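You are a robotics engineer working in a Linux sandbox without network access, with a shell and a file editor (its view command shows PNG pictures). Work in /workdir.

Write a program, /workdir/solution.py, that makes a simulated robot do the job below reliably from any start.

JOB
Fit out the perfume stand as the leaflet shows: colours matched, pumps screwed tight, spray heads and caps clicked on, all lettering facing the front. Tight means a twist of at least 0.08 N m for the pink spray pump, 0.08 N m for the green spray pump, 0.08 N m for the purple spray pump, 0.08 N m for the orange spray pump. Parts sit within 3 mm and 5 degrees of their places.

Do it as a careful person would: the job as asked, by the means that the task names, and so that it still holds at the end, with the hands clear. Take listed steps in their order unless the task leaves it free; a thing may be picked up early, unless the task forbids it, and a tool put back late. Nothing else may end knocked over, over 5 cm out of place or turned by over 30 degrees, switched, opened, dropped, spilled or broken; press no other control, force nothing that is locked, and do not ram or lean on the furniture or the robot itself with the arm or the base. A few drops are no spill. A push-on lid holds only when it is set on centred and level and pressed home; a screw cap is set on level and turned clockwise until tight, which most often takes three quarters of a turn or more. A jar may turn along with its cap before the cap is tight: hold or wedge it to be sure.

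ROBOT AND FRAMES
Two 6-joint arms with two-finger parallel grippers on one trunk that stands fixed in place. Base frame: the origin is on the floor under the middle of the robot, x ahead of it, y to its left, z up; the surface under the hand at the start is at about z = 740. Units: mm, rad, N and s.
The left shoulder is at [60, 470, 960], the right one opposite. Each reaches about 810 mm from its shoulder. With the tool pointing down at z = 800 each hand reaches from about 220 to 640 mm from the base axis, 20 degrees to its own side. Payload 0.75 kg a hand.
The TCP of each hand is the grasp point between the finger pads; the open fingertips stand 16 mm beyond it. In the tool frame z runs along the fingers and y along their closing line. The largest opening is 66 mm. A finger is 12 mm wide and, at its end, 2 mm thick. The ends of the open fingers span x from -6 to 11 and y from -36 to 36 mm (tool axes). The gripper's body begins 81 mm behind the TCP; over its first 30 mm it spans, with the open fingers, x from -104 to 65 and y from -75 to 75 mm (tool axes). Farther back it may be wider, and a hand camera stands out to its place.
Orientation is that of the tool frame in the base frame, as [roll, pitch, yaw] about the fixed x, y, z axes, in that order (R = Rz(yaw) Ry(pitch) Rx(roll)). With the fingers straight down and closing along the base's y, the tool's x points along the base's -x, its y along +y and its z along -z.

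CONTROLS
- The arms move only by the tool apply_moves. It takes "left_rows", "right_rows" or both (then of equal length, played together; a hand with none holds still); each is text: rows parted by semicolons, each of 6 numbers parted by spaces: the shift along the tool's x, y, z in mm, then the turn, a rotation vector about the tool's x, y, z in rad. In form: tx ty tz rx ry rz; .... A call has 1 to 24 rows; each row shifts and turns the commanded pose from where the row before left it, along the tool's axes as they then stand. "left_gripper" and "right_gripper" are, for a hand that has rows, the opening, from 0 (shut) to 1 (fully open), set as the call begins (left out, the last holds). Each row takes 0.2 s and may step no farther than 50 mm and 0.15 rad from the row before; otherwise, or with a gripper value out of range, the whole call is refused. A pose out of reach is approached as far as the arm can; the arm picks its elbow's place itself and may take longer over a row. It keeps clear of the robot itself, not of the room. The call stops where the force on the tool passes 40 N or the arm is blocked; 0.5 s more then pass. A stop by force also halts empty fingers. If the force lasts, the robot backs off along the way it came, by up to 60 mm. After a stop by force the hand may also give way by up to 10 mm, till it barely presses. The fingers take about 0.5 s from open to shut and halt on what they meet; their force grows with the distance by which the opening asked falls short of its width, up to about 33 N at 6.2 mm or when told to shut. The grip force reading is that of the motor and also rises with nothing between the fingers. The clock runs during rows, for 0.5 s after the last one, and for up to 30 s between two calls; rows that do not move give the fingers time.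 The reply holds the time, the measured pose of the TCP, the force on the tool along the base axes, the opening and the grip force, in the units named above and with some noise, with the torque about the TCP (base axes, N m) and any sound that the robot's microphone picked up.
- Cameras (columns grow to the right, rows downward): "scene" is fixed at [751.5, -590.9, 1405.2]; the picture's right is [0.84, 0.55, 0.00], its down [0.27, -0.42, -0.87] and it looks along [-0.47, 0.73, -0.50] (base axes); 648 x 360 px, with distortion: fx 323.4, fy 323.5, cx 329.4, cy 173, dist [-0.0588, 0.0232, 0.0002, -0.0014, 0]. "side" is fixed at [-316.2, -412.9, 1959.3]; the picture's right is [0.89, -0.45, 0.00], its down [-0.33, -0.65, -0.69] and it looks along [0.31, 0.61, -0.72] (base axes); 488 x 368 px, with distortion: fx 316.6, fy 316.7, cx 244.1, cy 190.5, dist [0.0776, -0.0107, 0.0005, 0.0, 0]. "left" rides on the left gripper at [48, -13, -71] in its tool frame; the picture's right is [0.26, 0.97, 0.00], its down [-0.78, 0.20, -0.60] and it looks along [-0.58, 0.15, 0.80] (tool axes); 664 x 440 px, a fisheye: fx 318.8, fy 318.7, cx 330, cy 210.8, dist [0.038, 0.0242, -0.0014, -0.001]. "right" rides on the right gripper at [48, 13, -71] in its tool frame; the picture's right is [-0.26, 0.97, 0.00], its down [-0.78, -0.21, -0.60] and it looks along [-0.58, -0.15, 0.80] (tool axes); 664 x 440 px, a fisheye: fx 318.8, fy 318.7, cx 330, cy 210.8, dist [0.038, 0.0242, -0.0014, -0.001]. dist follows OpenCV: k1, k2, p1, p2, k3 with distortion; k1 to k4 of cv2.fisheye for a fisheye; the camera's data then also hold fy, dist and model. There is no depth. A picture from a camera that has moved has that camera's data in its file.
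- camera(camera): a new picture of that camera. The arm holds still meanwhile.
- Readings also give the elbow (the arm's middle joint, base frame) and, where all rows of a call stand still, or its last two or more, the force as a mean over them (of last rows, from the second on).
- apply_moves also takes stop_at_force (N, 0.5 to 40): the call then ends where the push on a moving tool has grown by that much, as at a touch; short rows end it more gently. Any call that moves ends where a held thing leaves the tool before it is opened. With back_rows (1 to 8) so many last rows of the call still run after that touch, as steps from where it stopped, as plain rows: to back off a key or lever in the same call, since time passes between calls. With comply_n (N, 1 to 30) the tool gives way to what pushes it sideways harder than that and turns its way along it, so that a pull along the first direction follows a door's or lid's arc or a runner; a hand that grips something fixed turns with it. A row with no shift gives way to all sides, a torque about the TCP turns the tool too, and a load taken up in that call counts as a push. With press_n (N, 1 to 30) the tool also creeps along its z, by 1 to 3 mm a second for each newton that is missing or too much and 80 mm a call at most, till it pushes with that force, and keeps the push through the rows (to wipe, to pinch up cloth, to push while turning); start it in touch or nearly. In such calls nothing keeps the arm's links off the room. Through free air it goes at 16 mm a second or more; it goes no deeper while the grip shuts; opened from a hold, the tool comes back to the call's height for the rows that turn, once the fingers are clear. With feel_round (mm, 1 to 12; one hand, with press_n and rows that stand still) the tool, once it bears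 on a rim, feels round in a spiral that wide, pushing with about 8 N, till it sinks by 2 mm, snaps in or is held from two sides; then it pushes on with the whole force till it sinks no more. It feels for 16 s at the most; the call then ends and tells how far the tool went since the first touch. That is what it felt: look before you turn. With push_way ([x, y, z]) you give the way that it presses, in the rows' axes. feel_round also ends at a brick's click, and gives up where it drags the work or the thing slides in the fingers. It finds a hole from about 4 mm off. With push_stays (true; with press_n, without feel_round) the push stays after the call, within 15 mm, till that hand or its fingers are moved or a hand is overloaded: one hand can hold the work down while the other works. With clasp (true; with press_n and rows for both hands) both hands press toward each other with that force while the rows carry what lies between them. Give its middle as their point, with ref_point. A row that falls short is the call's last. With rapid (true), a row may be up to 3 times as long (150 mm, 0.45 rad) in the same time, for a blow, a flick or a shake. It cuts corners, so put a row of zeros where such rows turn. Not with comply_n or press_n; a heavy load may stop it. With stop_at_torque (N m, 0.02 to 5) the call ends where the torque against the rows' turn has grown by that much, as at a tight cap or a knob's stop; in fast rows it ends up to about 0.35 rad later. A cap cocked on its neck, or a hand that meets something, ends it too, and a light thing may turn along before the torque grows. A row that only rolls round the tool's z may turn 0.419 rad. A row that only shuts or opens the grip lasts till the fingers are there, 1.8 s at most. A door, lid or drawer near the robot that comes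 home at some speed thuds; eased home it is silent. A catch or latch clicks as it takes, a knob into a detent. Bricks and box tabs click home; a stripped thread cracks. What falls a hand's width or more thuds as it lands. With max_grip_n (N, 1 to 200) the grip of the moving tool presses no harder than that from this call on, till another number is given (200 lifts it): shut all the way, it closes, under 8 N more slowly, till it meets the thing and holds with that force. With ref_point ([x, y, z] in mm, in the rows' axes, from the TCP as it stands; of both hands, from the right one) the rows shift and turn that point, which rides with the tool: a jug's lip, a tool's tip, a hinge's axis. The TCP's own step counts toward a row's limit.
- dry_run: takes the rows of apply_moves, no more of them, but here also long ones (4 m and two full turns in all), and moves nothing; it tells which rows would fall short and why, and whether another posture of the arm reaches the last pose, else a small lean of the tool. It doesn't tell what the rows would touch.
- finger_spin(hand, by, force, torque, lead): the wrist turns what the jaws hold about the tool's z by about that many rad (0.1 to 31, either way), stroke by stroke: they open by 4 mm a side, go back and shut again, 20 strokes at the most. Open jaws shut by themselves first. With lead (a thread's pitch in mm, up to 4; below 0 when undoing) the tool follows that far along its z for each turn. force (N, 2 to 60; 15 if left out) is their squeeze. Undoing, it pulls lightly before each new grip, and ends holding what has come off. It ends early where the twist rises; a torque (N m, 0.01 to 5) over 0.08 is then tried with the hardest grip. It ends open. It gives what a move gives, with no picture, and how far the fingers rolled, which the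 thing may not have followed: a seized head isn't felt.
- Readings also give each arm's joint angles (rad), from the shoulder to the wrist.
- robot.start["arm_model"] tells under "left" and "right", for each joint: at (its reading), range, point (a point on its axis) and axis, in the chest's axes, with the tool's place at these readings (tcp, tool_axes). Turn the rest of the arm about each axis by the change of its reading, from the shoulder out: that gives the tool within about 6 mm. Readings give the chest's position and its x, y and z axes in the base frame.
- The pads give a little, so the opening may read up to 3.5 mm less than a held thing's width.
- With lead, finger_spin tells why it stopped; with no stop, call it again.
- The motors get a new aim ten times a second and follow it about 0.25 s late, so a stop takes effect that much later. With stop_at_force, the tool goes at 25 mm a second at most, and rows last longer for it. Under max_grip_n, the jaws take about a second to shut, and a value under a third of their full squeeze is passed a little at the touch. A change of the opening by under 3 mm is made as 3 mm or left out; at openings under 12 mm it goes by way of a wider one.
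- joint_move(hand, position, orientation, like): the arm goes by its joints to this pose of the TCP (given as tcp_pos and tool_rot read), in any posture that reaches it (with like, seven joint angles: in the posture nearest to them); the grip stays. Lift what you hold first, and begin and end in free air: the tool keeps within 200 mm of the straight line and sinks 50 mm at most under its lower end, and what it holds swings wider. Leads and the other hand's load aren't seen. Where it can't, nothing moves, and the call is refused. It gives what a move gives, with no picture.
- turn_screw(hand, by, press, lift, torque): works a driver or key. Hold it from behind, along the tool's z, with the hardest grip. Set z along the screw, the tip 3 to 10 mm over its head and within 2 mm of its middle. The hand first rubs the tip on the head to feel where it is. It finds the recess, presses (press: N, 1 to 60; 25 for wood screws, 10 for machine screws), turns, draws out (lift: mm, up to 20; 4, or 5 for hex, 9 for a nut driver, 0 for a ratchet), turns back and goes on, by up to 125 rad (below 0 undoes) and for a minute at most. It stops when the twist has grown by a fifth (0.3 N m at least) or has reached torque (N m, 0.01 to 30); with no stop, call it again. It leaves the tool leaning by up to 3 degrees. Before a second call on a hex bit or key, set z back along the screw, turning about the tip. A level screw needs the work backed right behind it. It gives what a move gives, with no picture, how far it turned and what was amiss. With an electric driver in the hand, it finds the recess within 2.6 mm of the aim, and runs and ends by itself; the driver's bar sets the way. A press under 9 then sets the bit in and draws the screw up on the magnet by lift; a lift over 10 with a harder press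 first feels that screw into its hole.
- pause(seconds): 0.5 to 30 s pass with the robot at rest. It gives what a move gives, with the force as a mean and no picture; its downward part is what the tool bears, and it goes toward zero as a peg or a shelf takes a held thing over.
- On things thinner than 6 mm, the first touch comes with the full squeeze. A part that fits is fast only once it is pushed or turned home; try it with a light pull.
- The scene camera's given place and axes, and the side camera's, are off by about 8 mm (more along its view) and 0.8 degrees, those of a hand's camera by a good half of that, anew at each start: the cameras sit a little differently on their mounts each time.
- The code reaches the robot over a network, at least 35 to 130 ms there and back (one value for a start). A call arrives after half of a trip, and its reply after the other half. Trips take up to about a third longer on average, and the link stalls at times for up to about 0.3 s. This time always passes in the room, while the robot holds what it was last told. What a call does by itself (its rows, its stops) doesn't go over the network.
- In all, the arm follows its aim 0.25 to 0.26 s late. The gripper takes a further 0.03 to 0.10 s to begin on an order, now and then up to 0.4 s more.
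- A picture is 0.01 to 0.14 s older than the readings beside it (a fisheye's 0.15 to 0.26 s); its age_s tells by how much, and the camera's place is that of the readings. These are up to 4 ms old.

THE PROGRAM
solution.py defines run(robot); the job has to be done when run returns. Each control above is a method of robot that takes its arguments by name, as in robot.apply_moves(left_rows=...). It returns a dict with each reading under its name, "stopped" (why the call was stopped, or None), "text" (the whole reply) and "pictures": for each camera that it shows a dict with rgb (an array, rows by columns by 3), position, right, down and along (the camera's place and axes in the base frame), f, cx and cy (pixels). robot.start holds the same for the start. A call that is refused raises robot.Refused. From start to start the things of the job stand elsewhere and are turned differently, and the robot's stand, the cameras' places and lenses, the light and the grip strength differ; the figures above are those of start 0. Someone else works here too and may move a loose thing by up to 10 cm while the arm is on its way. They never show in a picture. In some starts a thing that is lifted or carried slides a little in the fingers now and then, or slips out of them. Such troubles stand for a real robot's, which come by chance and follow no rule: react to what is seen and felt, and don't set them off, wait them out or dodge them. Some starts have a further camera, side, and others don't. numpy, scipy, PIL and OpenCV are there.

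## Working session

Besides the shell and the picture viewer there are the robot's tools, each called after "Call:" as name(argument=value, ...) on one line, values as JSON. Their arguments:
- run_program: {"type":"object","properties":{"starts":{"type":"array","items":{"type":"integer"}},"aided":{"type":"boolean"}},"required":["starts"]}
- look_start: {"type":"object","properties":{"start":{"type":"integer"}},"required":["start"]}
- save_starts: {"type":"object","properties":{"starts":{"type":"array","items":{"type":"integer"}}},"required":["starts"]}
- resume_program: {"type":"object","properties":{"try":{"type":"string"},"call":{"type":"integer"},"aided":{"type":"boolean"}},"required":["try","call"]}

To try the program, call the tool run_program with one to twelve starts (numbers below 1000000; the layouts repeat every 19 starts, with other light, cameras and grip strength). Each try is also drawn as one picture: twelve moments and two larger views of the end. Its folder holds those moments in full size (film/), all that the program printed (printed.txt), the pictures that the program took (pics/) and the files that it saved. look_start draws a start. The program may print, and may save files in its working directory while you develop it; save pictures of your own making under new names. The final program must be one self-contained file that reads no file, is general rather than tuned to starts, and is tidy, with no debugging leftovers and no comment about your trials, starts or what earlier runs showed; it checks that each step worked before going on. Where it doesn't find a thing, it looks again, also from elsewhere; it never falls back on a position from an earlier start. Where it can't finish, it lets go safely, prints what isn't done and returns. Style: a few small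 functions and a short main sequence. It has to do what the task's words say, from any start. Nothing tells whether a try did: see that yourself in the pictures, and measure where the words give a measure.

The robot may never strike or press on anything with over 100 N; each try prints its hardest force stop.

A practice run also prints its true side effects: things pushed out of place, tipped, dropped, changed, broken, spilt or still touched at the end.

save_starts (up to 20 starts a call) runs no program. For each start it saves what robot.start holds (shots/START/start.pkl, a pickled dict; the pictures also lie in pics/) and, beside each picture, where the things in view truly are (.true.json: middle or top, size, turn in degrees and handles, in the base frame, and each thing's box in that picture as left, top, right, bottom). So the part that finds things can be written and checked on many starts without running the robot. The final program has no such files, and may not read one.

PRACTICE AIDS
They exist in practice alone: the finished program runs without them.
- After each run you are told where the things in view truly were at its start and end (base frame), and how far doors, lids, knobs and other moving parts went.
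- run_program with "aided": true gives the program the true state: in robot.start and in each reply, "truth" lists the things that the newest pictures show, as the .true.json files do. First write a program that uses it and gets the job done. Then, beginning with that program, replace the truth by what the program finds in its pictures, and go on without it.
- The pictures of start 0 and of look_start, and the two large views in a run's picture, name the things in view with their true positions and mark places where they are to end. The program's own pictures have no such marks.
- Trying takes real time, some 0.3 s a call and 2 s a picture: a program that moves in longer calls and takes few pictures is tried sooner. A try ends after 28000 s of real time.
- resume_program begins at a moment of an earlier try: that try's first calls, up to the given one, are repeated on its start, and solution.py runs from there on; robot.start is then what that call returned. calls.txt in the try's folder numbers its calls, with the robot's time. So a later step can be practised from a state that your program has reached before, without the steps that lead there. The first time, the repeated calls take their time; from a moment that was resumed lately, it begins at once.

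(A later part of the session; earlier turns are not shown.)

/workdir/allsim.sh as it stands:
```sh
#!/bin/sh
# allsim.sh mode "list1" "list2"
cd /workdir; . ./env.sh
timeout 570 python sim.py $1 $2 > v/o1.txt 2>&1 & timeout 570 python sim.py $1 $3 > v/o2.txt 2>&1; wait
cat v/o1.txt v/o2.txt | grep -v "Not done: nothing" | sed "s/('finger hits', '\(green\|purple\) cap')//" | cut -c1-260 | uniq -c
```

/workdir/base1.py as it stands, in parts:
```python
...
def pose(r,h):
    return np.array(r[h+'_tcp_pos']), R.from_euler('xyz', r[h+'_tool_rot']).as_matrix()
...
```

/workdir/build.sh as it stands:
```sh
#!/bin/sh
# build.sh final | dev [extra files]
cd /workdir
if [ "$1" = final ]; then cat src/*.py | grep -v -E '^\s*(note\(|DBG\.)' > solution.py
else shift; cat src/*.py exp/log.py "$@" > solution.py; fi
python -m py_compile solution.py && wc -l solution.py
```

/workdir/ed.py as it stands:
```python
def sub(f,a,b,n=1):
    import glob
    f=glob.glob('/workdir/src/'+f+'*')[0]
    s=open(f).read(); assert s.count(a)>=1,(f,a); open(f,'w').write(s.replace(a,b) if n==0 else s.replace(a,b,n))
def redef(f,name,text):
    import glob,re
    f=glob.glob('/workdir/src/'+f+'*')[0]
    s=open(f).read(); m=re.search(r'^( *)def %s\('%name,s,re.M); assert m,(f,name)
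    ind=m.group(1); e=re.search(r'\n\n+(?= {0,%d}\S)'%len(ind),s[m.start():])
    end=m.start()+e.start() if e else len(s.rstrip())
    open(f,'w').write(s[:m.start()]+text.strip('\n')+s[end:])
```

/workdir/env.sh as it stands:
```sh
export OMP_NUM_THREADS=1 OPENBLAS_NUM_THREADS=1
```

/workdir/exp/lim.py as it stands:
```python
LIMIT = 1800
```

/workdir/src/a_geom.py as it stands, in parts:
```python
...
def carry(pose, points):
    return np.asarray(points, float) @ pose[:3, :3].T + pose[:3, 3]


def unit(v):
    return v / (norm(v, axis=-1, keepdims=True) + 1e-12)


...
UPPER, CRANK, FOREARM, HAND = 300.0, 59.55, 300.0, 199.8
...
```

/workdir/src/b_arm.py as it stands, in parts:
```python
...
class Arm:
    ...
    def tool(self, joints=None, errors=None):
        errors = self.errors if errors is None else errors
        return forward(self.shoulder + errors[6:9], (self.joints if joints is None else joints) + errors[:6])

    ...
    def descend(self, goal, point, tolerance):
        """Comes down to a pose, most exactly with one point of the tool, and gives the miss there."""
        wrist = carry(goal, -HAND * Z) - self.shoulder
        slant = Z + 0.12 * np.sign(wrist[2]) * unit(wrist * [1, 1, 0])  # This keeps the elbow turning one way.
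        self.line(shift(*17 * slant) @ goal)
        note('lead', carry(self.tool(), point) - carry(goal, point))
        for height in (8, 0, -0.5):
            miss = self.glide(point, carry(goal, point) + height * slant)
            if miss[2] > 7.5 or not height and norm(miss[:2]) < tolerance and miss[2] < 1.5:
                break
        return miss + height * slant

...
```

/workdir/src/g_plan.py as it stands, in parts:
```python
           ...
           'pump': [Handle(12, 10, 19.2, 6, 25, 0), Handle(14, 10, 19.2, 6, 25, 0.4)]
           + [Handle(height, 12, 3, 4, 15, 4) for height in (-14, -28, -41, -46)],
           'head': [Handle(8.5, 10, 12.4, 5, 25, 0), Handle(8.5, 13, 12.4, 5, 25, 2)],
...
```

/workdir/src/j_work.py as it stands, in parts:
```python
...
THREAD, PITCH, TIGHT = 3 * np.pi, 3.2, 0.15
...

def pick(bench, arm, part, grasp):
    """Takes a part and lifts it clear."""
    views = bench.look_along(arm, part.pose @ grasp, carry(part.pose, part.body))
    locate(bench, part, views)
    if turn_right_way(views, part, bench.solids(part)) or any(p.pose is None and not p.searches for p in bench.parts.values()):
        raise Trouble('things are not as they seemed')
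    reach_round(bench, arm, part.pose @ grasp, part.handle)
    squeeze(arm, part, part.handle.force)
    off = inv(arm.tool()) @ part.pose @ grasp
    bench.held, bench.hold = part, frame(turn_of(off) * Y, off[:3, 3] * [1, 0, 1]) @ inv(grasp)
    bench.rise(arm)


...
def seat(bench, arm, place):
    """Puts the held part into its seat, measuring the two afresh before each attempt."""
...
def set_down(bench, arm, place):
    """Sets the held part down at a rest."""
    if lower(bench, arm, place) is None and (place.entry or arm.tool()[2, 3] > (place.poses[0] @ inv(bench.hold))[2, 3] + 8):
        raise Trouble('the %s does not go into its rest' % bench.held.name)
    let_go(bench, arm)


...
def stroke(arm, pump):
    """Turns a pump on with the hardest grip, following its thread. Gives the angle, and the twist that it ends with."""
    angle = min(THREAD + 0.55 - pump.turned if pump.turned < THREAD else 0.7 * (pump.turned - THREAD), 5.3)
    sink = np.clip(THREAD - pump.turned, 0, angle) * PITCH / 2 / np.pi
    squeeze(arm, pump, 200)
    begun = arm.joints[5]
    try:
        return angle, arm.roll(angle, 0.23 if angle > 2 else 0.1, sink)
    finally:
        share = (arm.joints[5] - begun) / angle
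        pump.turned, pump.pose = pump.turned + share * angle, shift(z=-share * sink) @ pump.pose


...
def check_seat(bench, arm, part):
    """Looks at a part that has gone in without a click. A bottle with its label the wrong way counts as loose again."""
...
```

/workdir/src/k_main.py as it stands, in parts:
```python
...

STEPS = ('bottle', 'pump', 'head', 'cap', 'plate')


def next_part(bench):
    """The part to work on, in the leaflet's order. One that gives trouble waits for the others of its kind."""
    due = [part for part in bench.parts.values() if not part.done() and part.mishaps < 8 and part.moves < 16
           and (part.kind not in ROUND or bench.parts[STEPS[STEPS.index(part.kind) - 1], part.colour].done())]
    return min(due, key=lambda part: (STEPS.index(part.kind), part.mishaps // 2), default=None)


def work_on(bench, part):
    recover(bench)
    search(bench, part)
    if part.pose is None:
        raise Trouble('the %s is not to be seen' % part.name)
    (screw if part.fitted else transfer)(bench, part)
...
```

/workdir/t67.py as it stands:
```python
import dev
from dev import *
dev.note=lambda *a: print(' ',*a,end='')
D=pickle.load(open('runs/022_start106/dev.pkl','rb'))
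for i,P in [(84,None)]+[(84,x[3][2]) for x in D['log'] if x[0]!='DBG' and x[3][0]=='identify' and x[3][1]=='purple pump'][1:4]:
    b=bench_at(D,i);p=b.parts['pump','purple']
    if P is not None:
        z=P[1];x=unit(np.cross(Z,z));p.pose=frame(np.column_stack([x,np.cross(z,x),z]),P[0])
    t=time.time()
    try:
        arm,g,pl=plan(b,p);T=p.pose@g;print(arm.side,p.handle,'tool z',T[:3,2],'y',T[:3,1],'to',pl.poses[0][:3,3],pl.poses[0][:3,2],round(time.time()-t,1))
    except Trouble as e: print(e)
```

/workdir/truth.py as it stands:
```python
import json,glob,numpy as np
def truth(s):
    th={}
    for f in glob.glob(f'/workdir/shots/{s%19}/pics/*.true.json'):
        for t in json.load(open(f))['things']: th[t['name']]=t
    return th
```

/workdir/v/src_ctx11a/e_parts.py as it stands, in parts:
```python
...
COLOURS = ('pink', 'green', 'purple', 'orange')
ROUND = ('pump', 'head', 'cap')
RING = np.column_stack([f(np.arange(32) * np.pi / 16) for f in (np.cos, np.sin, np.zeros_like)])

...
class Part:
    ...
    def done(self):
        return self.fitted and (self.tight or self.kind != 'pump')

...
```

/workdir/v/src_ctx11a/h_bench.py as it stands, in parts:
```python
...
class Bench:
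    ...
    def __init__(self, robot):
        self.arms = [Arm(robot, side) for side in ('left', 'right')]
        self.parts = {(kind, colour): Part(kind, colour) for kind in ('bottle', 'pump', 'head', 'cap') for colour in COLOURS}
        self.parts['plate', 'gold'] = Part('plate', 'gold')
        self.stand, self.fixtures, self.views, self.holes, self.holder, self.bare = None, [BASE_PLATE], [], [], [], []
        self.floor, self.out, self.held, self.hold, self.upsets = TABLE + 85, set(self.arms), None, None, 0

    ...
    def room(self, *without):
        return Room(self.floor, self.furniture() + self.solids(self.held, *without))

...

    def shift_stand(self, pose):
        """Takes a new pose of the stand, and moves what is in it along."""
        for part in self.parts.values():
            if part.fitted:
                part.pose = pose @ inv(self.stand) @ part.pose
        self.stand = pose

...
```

```bash
cd /workdir && . ./env.sh && python - <<'E'
from ed import *
sub('j_','angle = min(THREAD + 0.55 - pump.turned if pump.turned < THREAD else 0.7 * (pump.turned - THREAD), 5.3)','angle = np.clip(THREAD + 0.55 - pump.turned if pump.turned < THREAD else 0.7 * (pump.turned - THREAD), 0.38, 5.3)')
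sub('k_',"STEPS = ('bottle', 'pump', 'head', 'cap', 'plate')\n\n\n",'')
sub('e_',"ROUND = ('pump', 'head', 'cap')\n","STEPS = ('bottle', 'pump', 'head', 'cap', 'plate')\nROUND = STEPS[1:4]\n")
sub('h_',"for kind in ('bottle', 'pump', 'head', 'cap') for colour","for kind in STEPS[:4] for colour")
sub('h_','''    def shift_stand(self''','''    def ready_for(self, part):
        """Tells whether all is in place that goes in before a part."""
        return part.kind not in ROUND or self.parts[STEPS[STEPS.index(part.kind) - 1], part.colour].done()

    def shift_stand(self''')
redef('k_','next_part','''
def next_part(bench):
    """The part to work on, in the leaflet's order. One that gives trouble waits for the others of its kind.

    A pump that lies on its side is first laid in the open, while the empty stand leaves the hands more room.
    """
    left = [part for part in bench.parts.values() if not part.done() and part.mishaps < 8 and part.moves < 18]
    for part in left:
        if part.kind == 'pump' and part.moves == part.mishaps < 3 and part.pose is not None and part.pose[2, 2] < 0.5:
            return part
    return min(filter(bench.ready_for, left), key=lambda part: (STEPS.index(part.kind), part.mishaps // 2), default=None)
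''')
sub('j_','''    pick(bench, arm, part, grasp)
    (seat if final else set_down)(bench, arm, place)
    if final:
        check_seat(bench, arm, part)
''','''    if not final:
        pick(bench, arm, part, grasp)
        set_down(bench, arm, place)
    elif bench.ready_for(part):
        pick(bench, arm, part, grasp)
        seat(bench, arm, place)
        check_seat(bench, arm, part)
''')
E
sed -n 1,200p sim.py
```

```text
# crude stand-in world with a renderer, for offline checks of the logic
import glob,sys,pickle,os,shutil
from truth import truth
exec(''.join(open(f).read() for f in sorted(glob.glob('/workdir/src/*.py'))+['/workdir/exp/log.py']))
NAMES={'bottle':'%s perfume bottle','pump':'%s spray pump','head':'%s spray head','cap':'%s perfume cap','plate':'name plate%.0s'}
HEIGHT={'bottle':(0,70),'pump':(-48,27),'head':(0,14),'cap':(0,39.4),'plate':(0,22)}
RGB={'pink':(215,80,130),'green':(50,150,70),'purple':(110,60,170),'orange':(220,95,30),'gold':(200,160,60)}
def faces(c): return np.unique(ConvexHull(c).equations.round(4),axis=0).astype(np.float32)
FACES={k:[faces(c[::2] if len(c)>100 and 0 else c) for c,_ in v] for k,v in PIECES.items()}
class Refused(Exception): pass
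class World:
    Refused=Refused
    def __init__(s,n,mishaps=False):
        s.start=st=pickle.load(open(f'/workdir/shots/{n%19}/start.pkl','rb'));st['text']='';T=truth(n);s.rng=np.random.default_rng(n);s.t=0;s.mishaps=mishaps
        s.arms={h:Arm(s,h) for h in('left','right')}
        s.cmd={h:read_pose(st,h) for h in s.arms};s.op={h:66. for h in s.arms};s.held=None;s.force=0;s.twist=0
        t=T['tester stand'];s.stand=frame(rad(t['yaw'])*Z,(*t['centre'][:2],770));s.parts={}
        g=T['green spray pump'];G=frame(rad(g['yaw']+90)*Z,(*g['centre'][:2],0))
        T['orange perfume cap']=dict(centre=carry(G,(-75,135,767.7)),yaw=0,tilt=0);T['orange spray head']=dict(centre=carry(G,(-140,90,755)),yaw=0,tilt=0)
        for k in STEPS:
            for c in COLOURS if k!='plate' else ['gold']:
                t=T[NAMES[k]%c];p=Part(k,c);p.pose=frame(rad(t['yaw'])*Z,t['centre'])@frame(rad(t['tilt'])*X)@frame(s.rng.integers(4)*np.pi/2*Z*(t['tilt']>5))@shift(z=-sum(HEIGHT[k])/2);p.snapped=False;s.parts[k,c]=p
        for f in glob.glob('/workdir/v/det_*.pkl'):
            if int(f.split('start')[1][:-4])%19==n%19:
                for name,P in pickle.load(open(f,'rb'))['poses'].items():
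                    c,k=name.split()
                    if P is not None and P[2,2]<.5 and k!='head':
                        p=s.parts[k,c];az=np.arctan2(P[1,2],P[0,2]);p.pose=frame((az+np.pi/2)*Z,P[:3,3])@frame(rad(100 if k=='pump' else 90)*X)@frame(s.rng.integers(4)*np.pi/2*Z)
        P=s.parts['plate','gold'].pose
        s.fix=[(carry(G,block(15,89,740,801)+[0,67.5,0]),(150,150,150)),(carry(G,block(90,95,740,748)+[-70,67.5,0]),(120,125,130)),(carry(P,block(66,9,-9,8)),(140,140,140))]
        s.holes=[carry(G,(0,45*i,801)) for i in range(4)];s.holder=P
        foot=shift(s.stand[0,3]+200,s.stand[1,3]);s.leaflet=[carry(foot, block(70 - 0.18 * z, 235, TABLE, TABLE + z + 15) + (64 + 0.18 * z) * X) for z in range(0, 300, 15)]
        s.inside=None;s.rays={};s.warned=set()
    def warn(s,*a):
        if a[:2] not in s.warned: note('!!SIM',*a)
        s.warned.add(a[:2])
    def floor_for(s,p):
        """lowest z of the part's origin here"""
        o=p.pose[:3,3];low=(carry(p.pose,p.corners)-o)[:,2].min();up=p.pose[2,2]>.98;seat=None
        if p.kind in('bottle','plate'):
            spots=[s.stand@shift(*q) for q in (POCKETS if p.kind=='bottle' else [SLOT])]+([s.holder@shift(z=9)] if p.kind=='plate' else [])
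            for q in spots:
                d=carry(inv(q),carry(p.pose,np.zeros(3)))
                if up and abs(d[1])<(1.5 if p.kind=='bottle' else 2.5) and abs(d[0])<(2 if p.kind=='bottle' else 8): return q[2,3]+SEATS[p.kind][0],q@shift(z=SEATS[p.kind][0])
        else:
            b=s.parts['bottle',p.colour].pose
            if up and norm((o-b[:3,3])[:2])<2 and b[2,2]>.9:
                h={'pump':63-4.8*min(p.turned/THREAD,1),'head':77.7+6.5*(not p.snapped),'cap':59.9+1.5*(not p.snapped)}[p.kind]
                return b[2,3]+h,b@shift(z=h)
            if up and norm((o-b[:3,3])[:2])<12 and b[2,2]>.9: return b[2,3]+SEATS[p.kind][0]+SEATS[p.kind][1],None
            for q in s.holes:
                if up and p.kind=='pump' and norm((o-q)[:2])<3: return 801,shift(*q)
        d=carry(inv(s.stand),o)
        if abs(d[0])<120 and abs(d[1])<42: return 770-low,None
        for c,_ in s.fix:
            if outside([c],np.array([[o[0],o[1],744]]))[0]<0: return c[:,2].max()-low,None
        return 740-low,None
    def drop(s):
        h,p,hold=s.held;s.held=None
        if s.inside is not None and p.pose[2,3]<s.inside[1]: p.pose[:2,3]=s.inside[0][:2,3]
        s.inside=None;z,seat=s.floor_for(p)
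        if p.pose[2,3]-z>4: s.warn('fell',p.name,p.pose[2,3]-z)
        ang=np.degrees(np.arccos(p.pose[2,2].clip(-1,1)))
        if ang<15: p.pose=frame(yaw_of(p.pose)*Z,p.pose[:3,3])
        p.pose[2,3]=z
        if seat is not None: p.pose[:3,3]=seat[:3,3]
        if seat is not None and p.kind in('bottle','plate'): p.pose=seat@frame(np.round(yaw_of(inv(seat)@p.pose)/np.pi*2)*np.pi/2*Z)
    def apply_moves(s,**k):
        text='';stopped=None;s.t+=.5
        for h,a in s.arms.items():
            if h+'_rows' not in k: continue
            rows=k[h+'_rows'].split(';');assert 1<=len(rows)<=24;s.t+=.2*len(rows)
            if h+'_gripper' in k:
                w=k[h+'_gripper']*66;assert 0<=w<=66.001;T=a.tool()
                if w<s.op[h] and not(s.held and s.held[0]==h):
                    for p,H in [(p,H) for p in s.parts.values() for H in HANDLES[p.kind]]:
                        c=carry(inv(T)@p.pose,H.height*Z)
                        if p.kind=='plate': c=min((carry(inv(T)@p.pose,(a_,0,H.height)) for a_ in(40,-40)),key=norm)
                        if abs(c[1])<s.op[h]/2 and abs(c[0]-PAD)<(48 if p.kind=='plate' else 8) and abs(c[2]-H.depth)<6 and w<H.width:
                            note('   sim grasp',p.name,c-[PAD,0,H.depth]);s.seated=s.floor_for(p)[1] is not None and p.kind=='pump' and p.pose[2,3]>803
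                            p.handle=H;s.held=h,p,shift(y=-c[1])@inv(T)@p.pose;w=H.width-.6;break
                elif s.held and s.held[0]==h:
                    if w>s.held[1].handle.width: s.drop()
                    else: w=s.op[h]
                s.op[h]=w
            for row in rows:
                v=np.array(row.split(),float);assert norm(v[:3])<=50 and (norm(v[3:])<=.15 or (abs(v[5])<=.419 and not v[3:5].any())),row
                s.cmd[h]=s.cmd[h]@frame(v[3:],v[:3]);aim=inverse(a.shoulder,s.cmd[h])
                if np.isnan(aim).any() or not within_limits(aim,-.12): s.warn('limits',str(np.round(aim,1)));s.cmd[h]=a.tool();continue
                a.joints=a.outcome([aim+s.rng.normal(0,.0004,6)]);s.force=0
                if s.held and s.held[0]==h:
                    _,p,hold=s.held
                    if s.seated and abs(v[5])>.05 and not v[3:5].any():
                        p.turned+=v[5];s.twist=.21 if p.turned>THREAD else .08;p.pose[2,3]=s.floor_for(p)[0];s.held=h,p,inv(a.tool())@p.pose;continue
                    if p.kind=='plate':
                        p.pose=a.tool()@hold;c=carry(p.pose,p.corners);low=c[c[:,2].argmin()];g=carry(a.tool(),12.3*Z)
                        q=min((s.stand@shift(*SLOT),s.holder@shift(z=9)),key=lambda q:norm(q[:3,3]-low));d=carry(inv(q),low)
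                        s.slot=abs(d[0])<70 and (abs(d[1])<2 or getattr(s,'slot',0) and d[2]<0);fl=q[2,3]-9*s.slot
                        if low[2]<fl and norm(d)<90 and abs(p.pose[2,0])>.02:
                            p.pose=frame((fl-low[2])/100*unit(np.cross(low-g,Z)),g)@shift(*-g)@p.pose;s.held=h,p,inv(a.tool())@p.pose
                        s.twist=np.sign(v[5])*(.2 if s.slot and d[2]<-1 else .03);continue
                    was=p.pose;p.pose=a.tool()@hold;z,seat=s.floor_for(p)
                    if seat is None and s.inside is not None and p.pose[2,3]<s.inside[1]: q=p.pose;p.pose=s.inside[0].copy();z,seat=s.floor_for(p);p.pose=q
                    s.inside=None if seat is None else (seat,seat[2,3]+(SEATS[p.kind][1] if p.kind!='head' else 2.5))
                    pen=z-p.pose[2,3]
                    if pen>0:
                        pre=a.preload(a.joints,1);give=(a.tool()@hold)[2,3]-(a.tool(a.joints+pre)@hold)[2,3];s.force=pen/give
                        if s.force>12 and seat is not None and p.kind in('head','cap') and not p.snapped: p.snapped=True;text='heard: snap';z-={'head':6.5,'cap':1.5}[p.kind];pen=max(z-p.pose[2,3],0)
                        if s.force>30: s.warn('force',p.name,s.force)
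                        a.joints=a.joints-pre*pen/give;p.pose=a.tool()@hold
                    if s.mishaps and not s.seated and p.pose[2,3]-z>30 and s.rng.random()<.004:
                        s.held=None;p.pose=frame(s.rng.uniform(0,6)*Z,p.pose[:3,3])@frame(np.pi/2*X*(p.kind!='plate'));p.pose[2,3]=s.floor_for(p)[0];s.op[h]=0;stopped='the held thing left the tool';note('   sim slip',p.name,p.pose[:3,3]);break
                T=a.tool();pts=carry(T,np.vstack([finger_points(s.op[h]),BODY]))
                if pts[:,2].min()<740: s.warn('table',str(int(s.t)),pts[:,2].min())
                for p in s.parts.values():
                    if (not s.held or p is not s.held[1]) and norm(p.middle()-T[:3,3])<200:
                        for name,q in (('finger',pts),)+((('load',carry(s.held[1].pose,s.held[1].corners)),) if s.held and s.held[1].colour!=p.colour else ()):
                            l=carry(inv(p.pose),q);l=l[norm(l,axis=1)<90]
                            if len(l):
                                d=min((l@f[:,:3].T+f[:,3]).max(1).min() for f in FACES[p.kind])
                                if d<-.8: s.warn(name+' hits',p.name,d)
        r={'stopped':stopped,'time':s.t,'text':text}
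        for h,a in s.arms.items():
            P=a.tool();r[h+'_tcp_pos']=P[:3,3];r[h+'_tool_rot']=Rotation.from_matrix(P[:3,:3]).as_euler('xyz');r[h+'_opening']=s.op[h];r[h+'_gripper_force']=0;r[h+'_contact_force']=[0,0,s.force];r[h+'_wrist_torque']=[0,0,s.twist]
        return r
    def camera(s,camera):
        a=s.arms[camera];a.opening=s.op[camera];pic=dict(s.start['pictures'][camera]);v=View.__new__(View);_view_init(v,a,pic);H,W=pic['rgb'].shape[:2];K=2
        if camera not in s.rays: s.rays[camera]=(v.ray((np.stack(np.meshgrid(np.arange(W*K),np.arange(H*K)),-1)+.5)/K-.5)@v.eye[:3,:3]).astype(np.float32)
        R=s.rays[camera];img=np.empty((H*K,W*K,3),np.float32);img[:]=(205,175,125);dep=np.full((H*K,W*K),1e9,np.float32)
        def solid(pose,corners,F,shade):
            M=inv(pose)@v.eye;c=carry(inv(M),corners)
            if (c[:,2]<=0).all(): return
            px=v.lens(np.vstack([c,(c+c[::-1])/2,(c+np.roll(c,1,0))/2,(c+np.roll(c,2,0))/2,(c+np.roll(c,4,0))/2]))*K;lo=np.clip(px.min(0)-14,0,(W*K,H*K)).astype(int);hi=np.clip(px.max(0)+14,0,(W*K,H*K)).astype(int)
            if (hi<=lo).any(): return
            sl=np.s_[lo[1]:hi[1],lo[0]:hi[0]];d=R[sl]@M[:3,:3].T.astype(np.float32);o=M[:3,3].astype(np.float32);h=F[:,:3]@o+F[:,3]
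            tin=np.zeros(d.shape[:2],np.float32);tout=np.full(d.shape[:2],1e9,np.float32);face=np.zeros(d.shape[:2],int)
            for i,f in enumerate(F):
                dn=d@f[:3]
                with np.errstate(all='ignore'): t=-h[i]/dn
                if h[i]>0: t=np.where(dn<0,t,1e9);face[t>tin]=i;tin=np.maximum(tin,t)
                else: tout=np.minimum(tout,np.where(dn>0,t,1e9))
            m=(tin<tout)&(tin<dep[sl])&(tin<1e8)
            n=F[face[m],:3];col=shade(o+d[m]*tin[m][:,None],n)*(.78+.22*(n@pose[:3,:3].T)@[.3,.35,.89])[:,None]
            img[sl][m]=col;dep[sl][m]=tin[m]
        def stand(p,n):
            hole=(n[:,2]>.9)&((abs((p[:,0]+114)%57-28.5)<16.5)&(abs(p[:,1]-11)<16.5)&(abs(p[:,0])<110)|(abs(p[:,0])<60.4)&(abs(p[:,1]+29)<1.6))
            return np.where(hole[:,None],50,150)*np.ones(3)
        c=block(120,42.5,-30,0);solid(s.stand,c,faces(c),stand)
        for c,col in s.fix: solid(np.eye(4),c,faces(c),lambda p,n:np.tile(col,(len(p),1)))
        for P in s.parts.values():
            def shade(p,n):
                col=np.tile(np.array(RGB[P.colour] if painted else (225,225,225),float),(len(p),1))
                if P.kind=='bottle': col[(n[:,1]<-.9)&(p[:,2]>35)&(p[:,2]<55)&(abs(p[:,0])<13)]=230
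                if P.kind in('cap','head'): col[(n[:,2]<-.9)&(norm(p[:,:2],axis=1)<HANDLES[P.kind][0].width*.3)]*=.4
                if P.kind=='plate': col[(n[:,1]<-.9)&(p[:,2]>10)&(p[:,2]<17)&(p[:,0]%7<3)]*=.4
                return col
            for (c,painted),F in zip(P.pieces,FACES[P.kind]): solid(P.pose,c,F,shade)
        for fg in fingers(s.op[camera]):
            c=np.vstack(fg[:2]);solid(a.tool(),c,faces(c),lambda p,n:np.full((len(p),3),40))
        pic['rgb']=(cv2.resize(img,(W,H),interpolation=cv2.INTER_AREA)+s.rng.normal(0,2,(H,W,1))).clip(0,255).astype('u1');s.t+=.1
        return {'pictures':{camera:pic}}
    def verdict(s):
        bad=[]
        for (k,c),p in s.parts.items():
            i=0 if k=='plate' else COLOURS.index(c);goal=s.stand@shift(*(SLOT-9*Z if k=='plate' else POCKETS[i]+Z*{'bottle':-20,'pump':38.2,'head':57.7,'cap':39.9}[k]))
            d=inv(goal)@p.pose
            if norm(d[:3,3])>1 or (k in('bottle','plate') and d[0,0]<.99): bad.append((p.name,d[:3,3].round(1)))
        return bad
def quick_survey(bench):
    w=WORLD;bench.stand=w.stand.copy();bench.fixtures+=w.leaflet;bench.views=[v for a in bench.arms for v in bench.overview(a,1000)];bench.bare=bare_table(bench.views)
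    for k,p in bench.parts.items():
        p.pose=shift(*w.rng.normal(0,.7,3))@w.parts[k].pose;p.last=p.middle()
        if p.kind=='bottle': p.pose=p.alike()[w.rng.integers(4)]
        p.evidence=expectation(p);turn_right_way(bench.views,p,bench.solids(p))
    add_holders(bench);bench.floor=TABLE
if __name__=='__main__':
    for n in map(int,sys.argv[2:]):
        DEV.update(views=[],log=[],calls=0,path='/workdir/v/sim%d'%n);shutil.rmtree(DEV['path'],ignore_errors=True);os.makedirs(DEV['path'])
        WORLD=World(n,'m' in sys.argv[1]);t0=time.time()
        if 'q' in sys.argv[1]: _survey=quick_survey
        run(WORLD);print(n,'calls',DEV['calls'],'views',len(DEV['views']),'sim s',round(WORLD.t),'cpu',round(time.time()-t0),'BAD',WORLD.verdict(),'WARN',WORLD.warned,flush=True)
```

```bash
cd /workdir && . ./env.sh && ./allsim.sh q "11 9" "10 2"; for s in 9 10 11; do grep "TRANSFER.*pump\|TROUBLE" v/sim$s/trace.txt | cut -c1-140; echo; done
```

```text
      1 11 calls 647 views 122 sim s 958 cpu 45 BAD [] WARN {}
      1 9 calls 695 views 129 sim s 1021 cpu 44 BAD [] WARN set()
      1 10 calls 608 views 119 sim s 891 cpu 37 BAD [] WARN {}
      1 2 calls 648 views 120 sim s 961 cpu 41 BAD [('gold plate', array([-3.4,  2.6,  9.5]))] WARN {('finger hits', 'orange cap'), }
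c26 t39 v12 TRANSFER pink pump right lean [0.  0.5] False [300.79  -7.29 752.46]
c204 t294 v49 TRANSFER pink pump left lean [39.66 60.  ] True [497.76 139.16 812.98]
c251 t374 v56 TRANSFER green pump right lean [40. 40.] True [489.84  82.66 813.03]
c303 t460 v63 TRANSFER purple pump right lean [30. 30.] True [481.89  26.23 812.96]
c355 t543 v70 TRANSFER orange pump right lean [15. 15.] True [474.   -30.24 812.91]

c26 t38 v12 TRANSFER purple pump left lean [40. 60.] True [301.24  28.25 813.  ]
c184 t263 v45 TRANSFER pink pump right lean [30. 30.] True [388.69 101.54 813.04]
c230 t341 v52 TRANSFER green pump right lean [15. 15.] True [344.9   64.89 812.94]
c277 t421 v59 TRANSFER purple pump left lean [40. 60.] True [301.18  28.27 813.05]
c323 t502 v66 TRANSFER orange pump right lean [0. 0.] True [257.54  -8.33 812.97]

c26 t40 v12 TRANSFER purple pump right lean [19.69  0.5 ] False [345.    -8.42 752.46]
c180 t246 v45 TRANSFER pink pump right lean [20. 20.] True [458.99   5.96 813.08]
c232 t328 v52 TRANSFER green pump right lean [30. 30.] True [447.21  61.89 812.99]
c280 t407 v59 TRANSFER purple pump left lean [24.94 25.5 ] False [574.21 207.71 752.46]
c299 t432 v62 TRANSFER purple pump left lean [40.1 60. ] True [435.36 117.67 813.06]
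c345 t506 v69 TRANSFER orange pump right lean [50. 50.] True [423.49 173.27 813.08]
```

```bash
cd /workdir && . ./env.sh && awk '/TRANSFER gold/{f=1} f' v/sim2/trace.txt | cut -c1-160 | head -60
```

```text
c613 t904 v114 TRANSFER gold plate left lean [30. 19.] True [527.28  54.68 753.73]
c617 t909 v116 locate gold plate [-0.61 -0.6   0.16] [-0.    0.1  -0.01] 3.07
c619 t911 v116 lead [-1.05  1.36 16.93]
c620 t912 v116 glide [ 2.22 -5.72 -7.29] [-0.19  0.16 -0.21]
c621 t913 v116 glide [ 2.08  0.62 -7.73] [ 0.07 -0.03  0.49]
c621 t913 v116    sim grasp gold plate [ 0.33 -0.04  0.51]
c622 t915 v116 grip 2.40 0
c628 t927 v118 stand [-0.07 -0.08  0.02] [-0.   -0.02 -0.  ] 0.88 110
c631 t930 v119 lead [ 1.71 -0.64 16.68]
c632 t931 v119 glide [-4.69 -0.3  -7.21] [0.47 0.2  0.12]
c633 t932 v119 glide [ -2.11   0.9  -11.1 ] [-0.33 -0.01 -0.2 ]
c634 t935 v119 wagged [-0.08 -1.23 15.21]
c637 t939 v119 twists (0.20 -0.20 0.20)
c638 t939 v119 glide [-0.74 -4.06 -4.27] [ 0.06  0.32 -0.17]
c639 t940 v119 glide [ -1.79   4.74 -11.86] [-0.13 -0.44  0.05]
c640 t942 v119 push 3 -5.40 (0 0 0) 2
c641 t943 v119 !!SIM finger hits purple cap -4.91
c641 t943 v119 !!SIM finger hits orange cap -5.51
c646 t955 v120 plate 1 [0. 0. 0. 0. 1. 0. 0. 0. 0.] (2.12 0.78 0.82)
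c648 t961 v120 END cpu 77.56 ()
```

```bash
cd /workdir && . ./env.sh && sed -i 's/^for i,P in \[(84,None)\]+\[(84,x\[3\]\[2\])/I=int(sys.argv[1])\nfor i,P in [(I,None)]+[(I,x[3][2])/' t67.py && timeout 100 python t67.py 28; timeout 100 python t67.py 84
```

```text
  plan 32.4left Handle(height=-46, depth=12, width=3, spare=4, force=15, cost=4) tool z [ 0.59 -0.24 -0.77] y [ 0.66 -0.42  0.63] to [550.   341.58 752.46] [ 0.    0.98 -0.18] 3.1
  plan 34.4left Handle(height=-46, depth=12, width=3, spare=4, force=15, cost=4) tool z [ 0.48 -0.42 -0.77] y [ 0.67 -0.39  0.63] to [295.79  62.71 752.46] [ 0.49  0.85 -0.18] 3.1
  plan 34.4left Handle(height=-46, depth=12, width=3, spare=4, force=15, cost=4) tool z [ 0.48 -0.42 -0.77] y [ 0.67 -0.39  0.63] to [295.79  62.71 752.46] [ 0.49  0.85 -0.18] 3.1
  plan 34.4left Handle(height=-46, depth=12, width=3, spare=4, force=15, cost=4) tool z [ 0.49 -0.41 -0.77] y [ 0.67 -0.39  0.63] to [295.79  62.71 752.46] [ 0.49  0.85 -0.18] 3.1
  plan 36.5right Handle(height=-14, depth=12, width=3, spare=4, force=15, cost=4) tool z [ 0.33  0.37 -0.87] y [ 0.9  -0.4   0.17] to [275.79 -97.29 752.46] [ 0.49  0.85 -0.18] 3.4
  plan 39.2right Handle(height=-14, depth=12, width=3, spare=4, force=15, cost=4) tool z [ 0.46  0.26 -0.85] y [-0.85  0.4  -0.34] to [328.42  -0.   752.46] [-0.98  0.   -0.18] 3.4
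  plan 40.8right Handle(height=-46, depth=12, width=3, spare=4, force=15, cost=4) tool z [ 0.65 -0.12 -0.75] y [-0.67  0.39 -0.63] to [328.42  -0.   752.46] [-0.98  0.   -0.18] 3.4
  plan 39.4right Handle(height=-14, depth=12, width=3, spare=4, force=15, cost=4) tool z [ 0.46  0.27 -0.85] y [-0.85  0.4  -0.34] to [328.42  -0.   752.46] [-0.98  0.   -0.18] 3.4
```

```bash
cd /workdir && . ./env.sh && python - <<'E'
from ed import *
sub('b_','''        wrist = carry(goal, -HAND * Z) - self.shoulder
        slant = Z + 0.12 * np.sign(wrist[2]) * unit(wrist * [1, 1, 0])  # This keeps the elbow turning one way.
''','''        wrist, square = carry(goal, -HAND * Z) - self.shoulder, Z - goal[2, 1] * goal[:3, 1]
        slant = square / square[2] + 0.12 * np.sign(wrist[2]) * unit(wrist * [1, 1, 0])  # This keeps the elbow turning one way.
''')
sub('b_','"""Comes down to a pose, most exactly with one point of the tool, and gives the miss there."""','"""Comes down to a pose, square to the closing line and most exactly with one point of the tool. Gives the miss."""')
sub('g_','(-14, -28, -41, -46)','(-17, -28, -41, -46)')
E
timeout 100 python t67.py 84; grep -n "def descend" -A 14 src/b_arm.py
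```

```text
  plan 38.5right Handle(height=-46, depth=12, width=3, spare=4, force=15, cost=4) tool z [ 0.61  0.23 -0.76] y [ 0.76 -0.43  0.49] to [255.79 -47.29 752.46] [ 0.49  0.85 -0.18] 3.4
  plan 40.8right Handle(height=-46, depth=12, width=3, spare=4, force=15, cost=4) tool z [ 0.65 -0.11 -0.75] y [-0.67  0.39 -0.63] to [328.42  -0.   752.46] [-0.98  0.   -0.18] 3.4
  plan 40.8right Handle(height=-46, depth=12, width=3, spare=4, force=15, cost=4) tool z [ 0.65 -0.12 -0.75] y [-0.67  0.39 -0.63] to [328.42  -0.   752.46] [-0.98  0.   -0.18] 3.4
  plan 40.8right Handle(height=-46, depth=12, width=3, spare=4, force=15, cost=4) tool z [ 0.65 -0.11 -0.75] y [-0.67  0.39 -0.63] to [328.42  -0.   752.46] [-0.98  0.   -0.18] 3.5
159:    def descend(self, goal, point, tolerance):
160-        """Comes down to a pose, square to the closing line and most exactly with one point of the tool. Gives the miss."""
161-        wrist, square = carry(goal, -HAND * Z) - self.shoulder, Z - goal[2, 1] * goal[:3, 1]
162-        slant = square / square[2] + 0.12 * np.sign(wrist[2]) * unit(wrist * [1, 1, 0])  # This keeps the elbow turning one way.
163-        self.line(shift(*17 * slant) @ goal)
164-        note('lead', carry(self.tool(), point) - carry(goal, point))
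165-        for height in (8, 0, -0.5):
166-            miss = self.glide(point, carry(goal, point) + height * slant)
167-            if miss[2] > 7.5 or not height and norm(miss[:2]) < tolerance and miss[2] < 1.5:
168-                break
169-        return miss + height * slant
170-
171-    def push(self, height, force):
172-        """Goes straight down towards a height and ends with a downward force. Gives the height that is left."""
173-        aims = self.lead(self.straight(shift(z=min(height - self.tool()[2, 3], -1)) @ self.tool(), 3))
```

```bash
cd /workdir && . ./env.sh && echo "LIMIT = 2200" > exp/lim.py && ./build.sh dev exp/lim.py
```

```text
1891 solution.py
```

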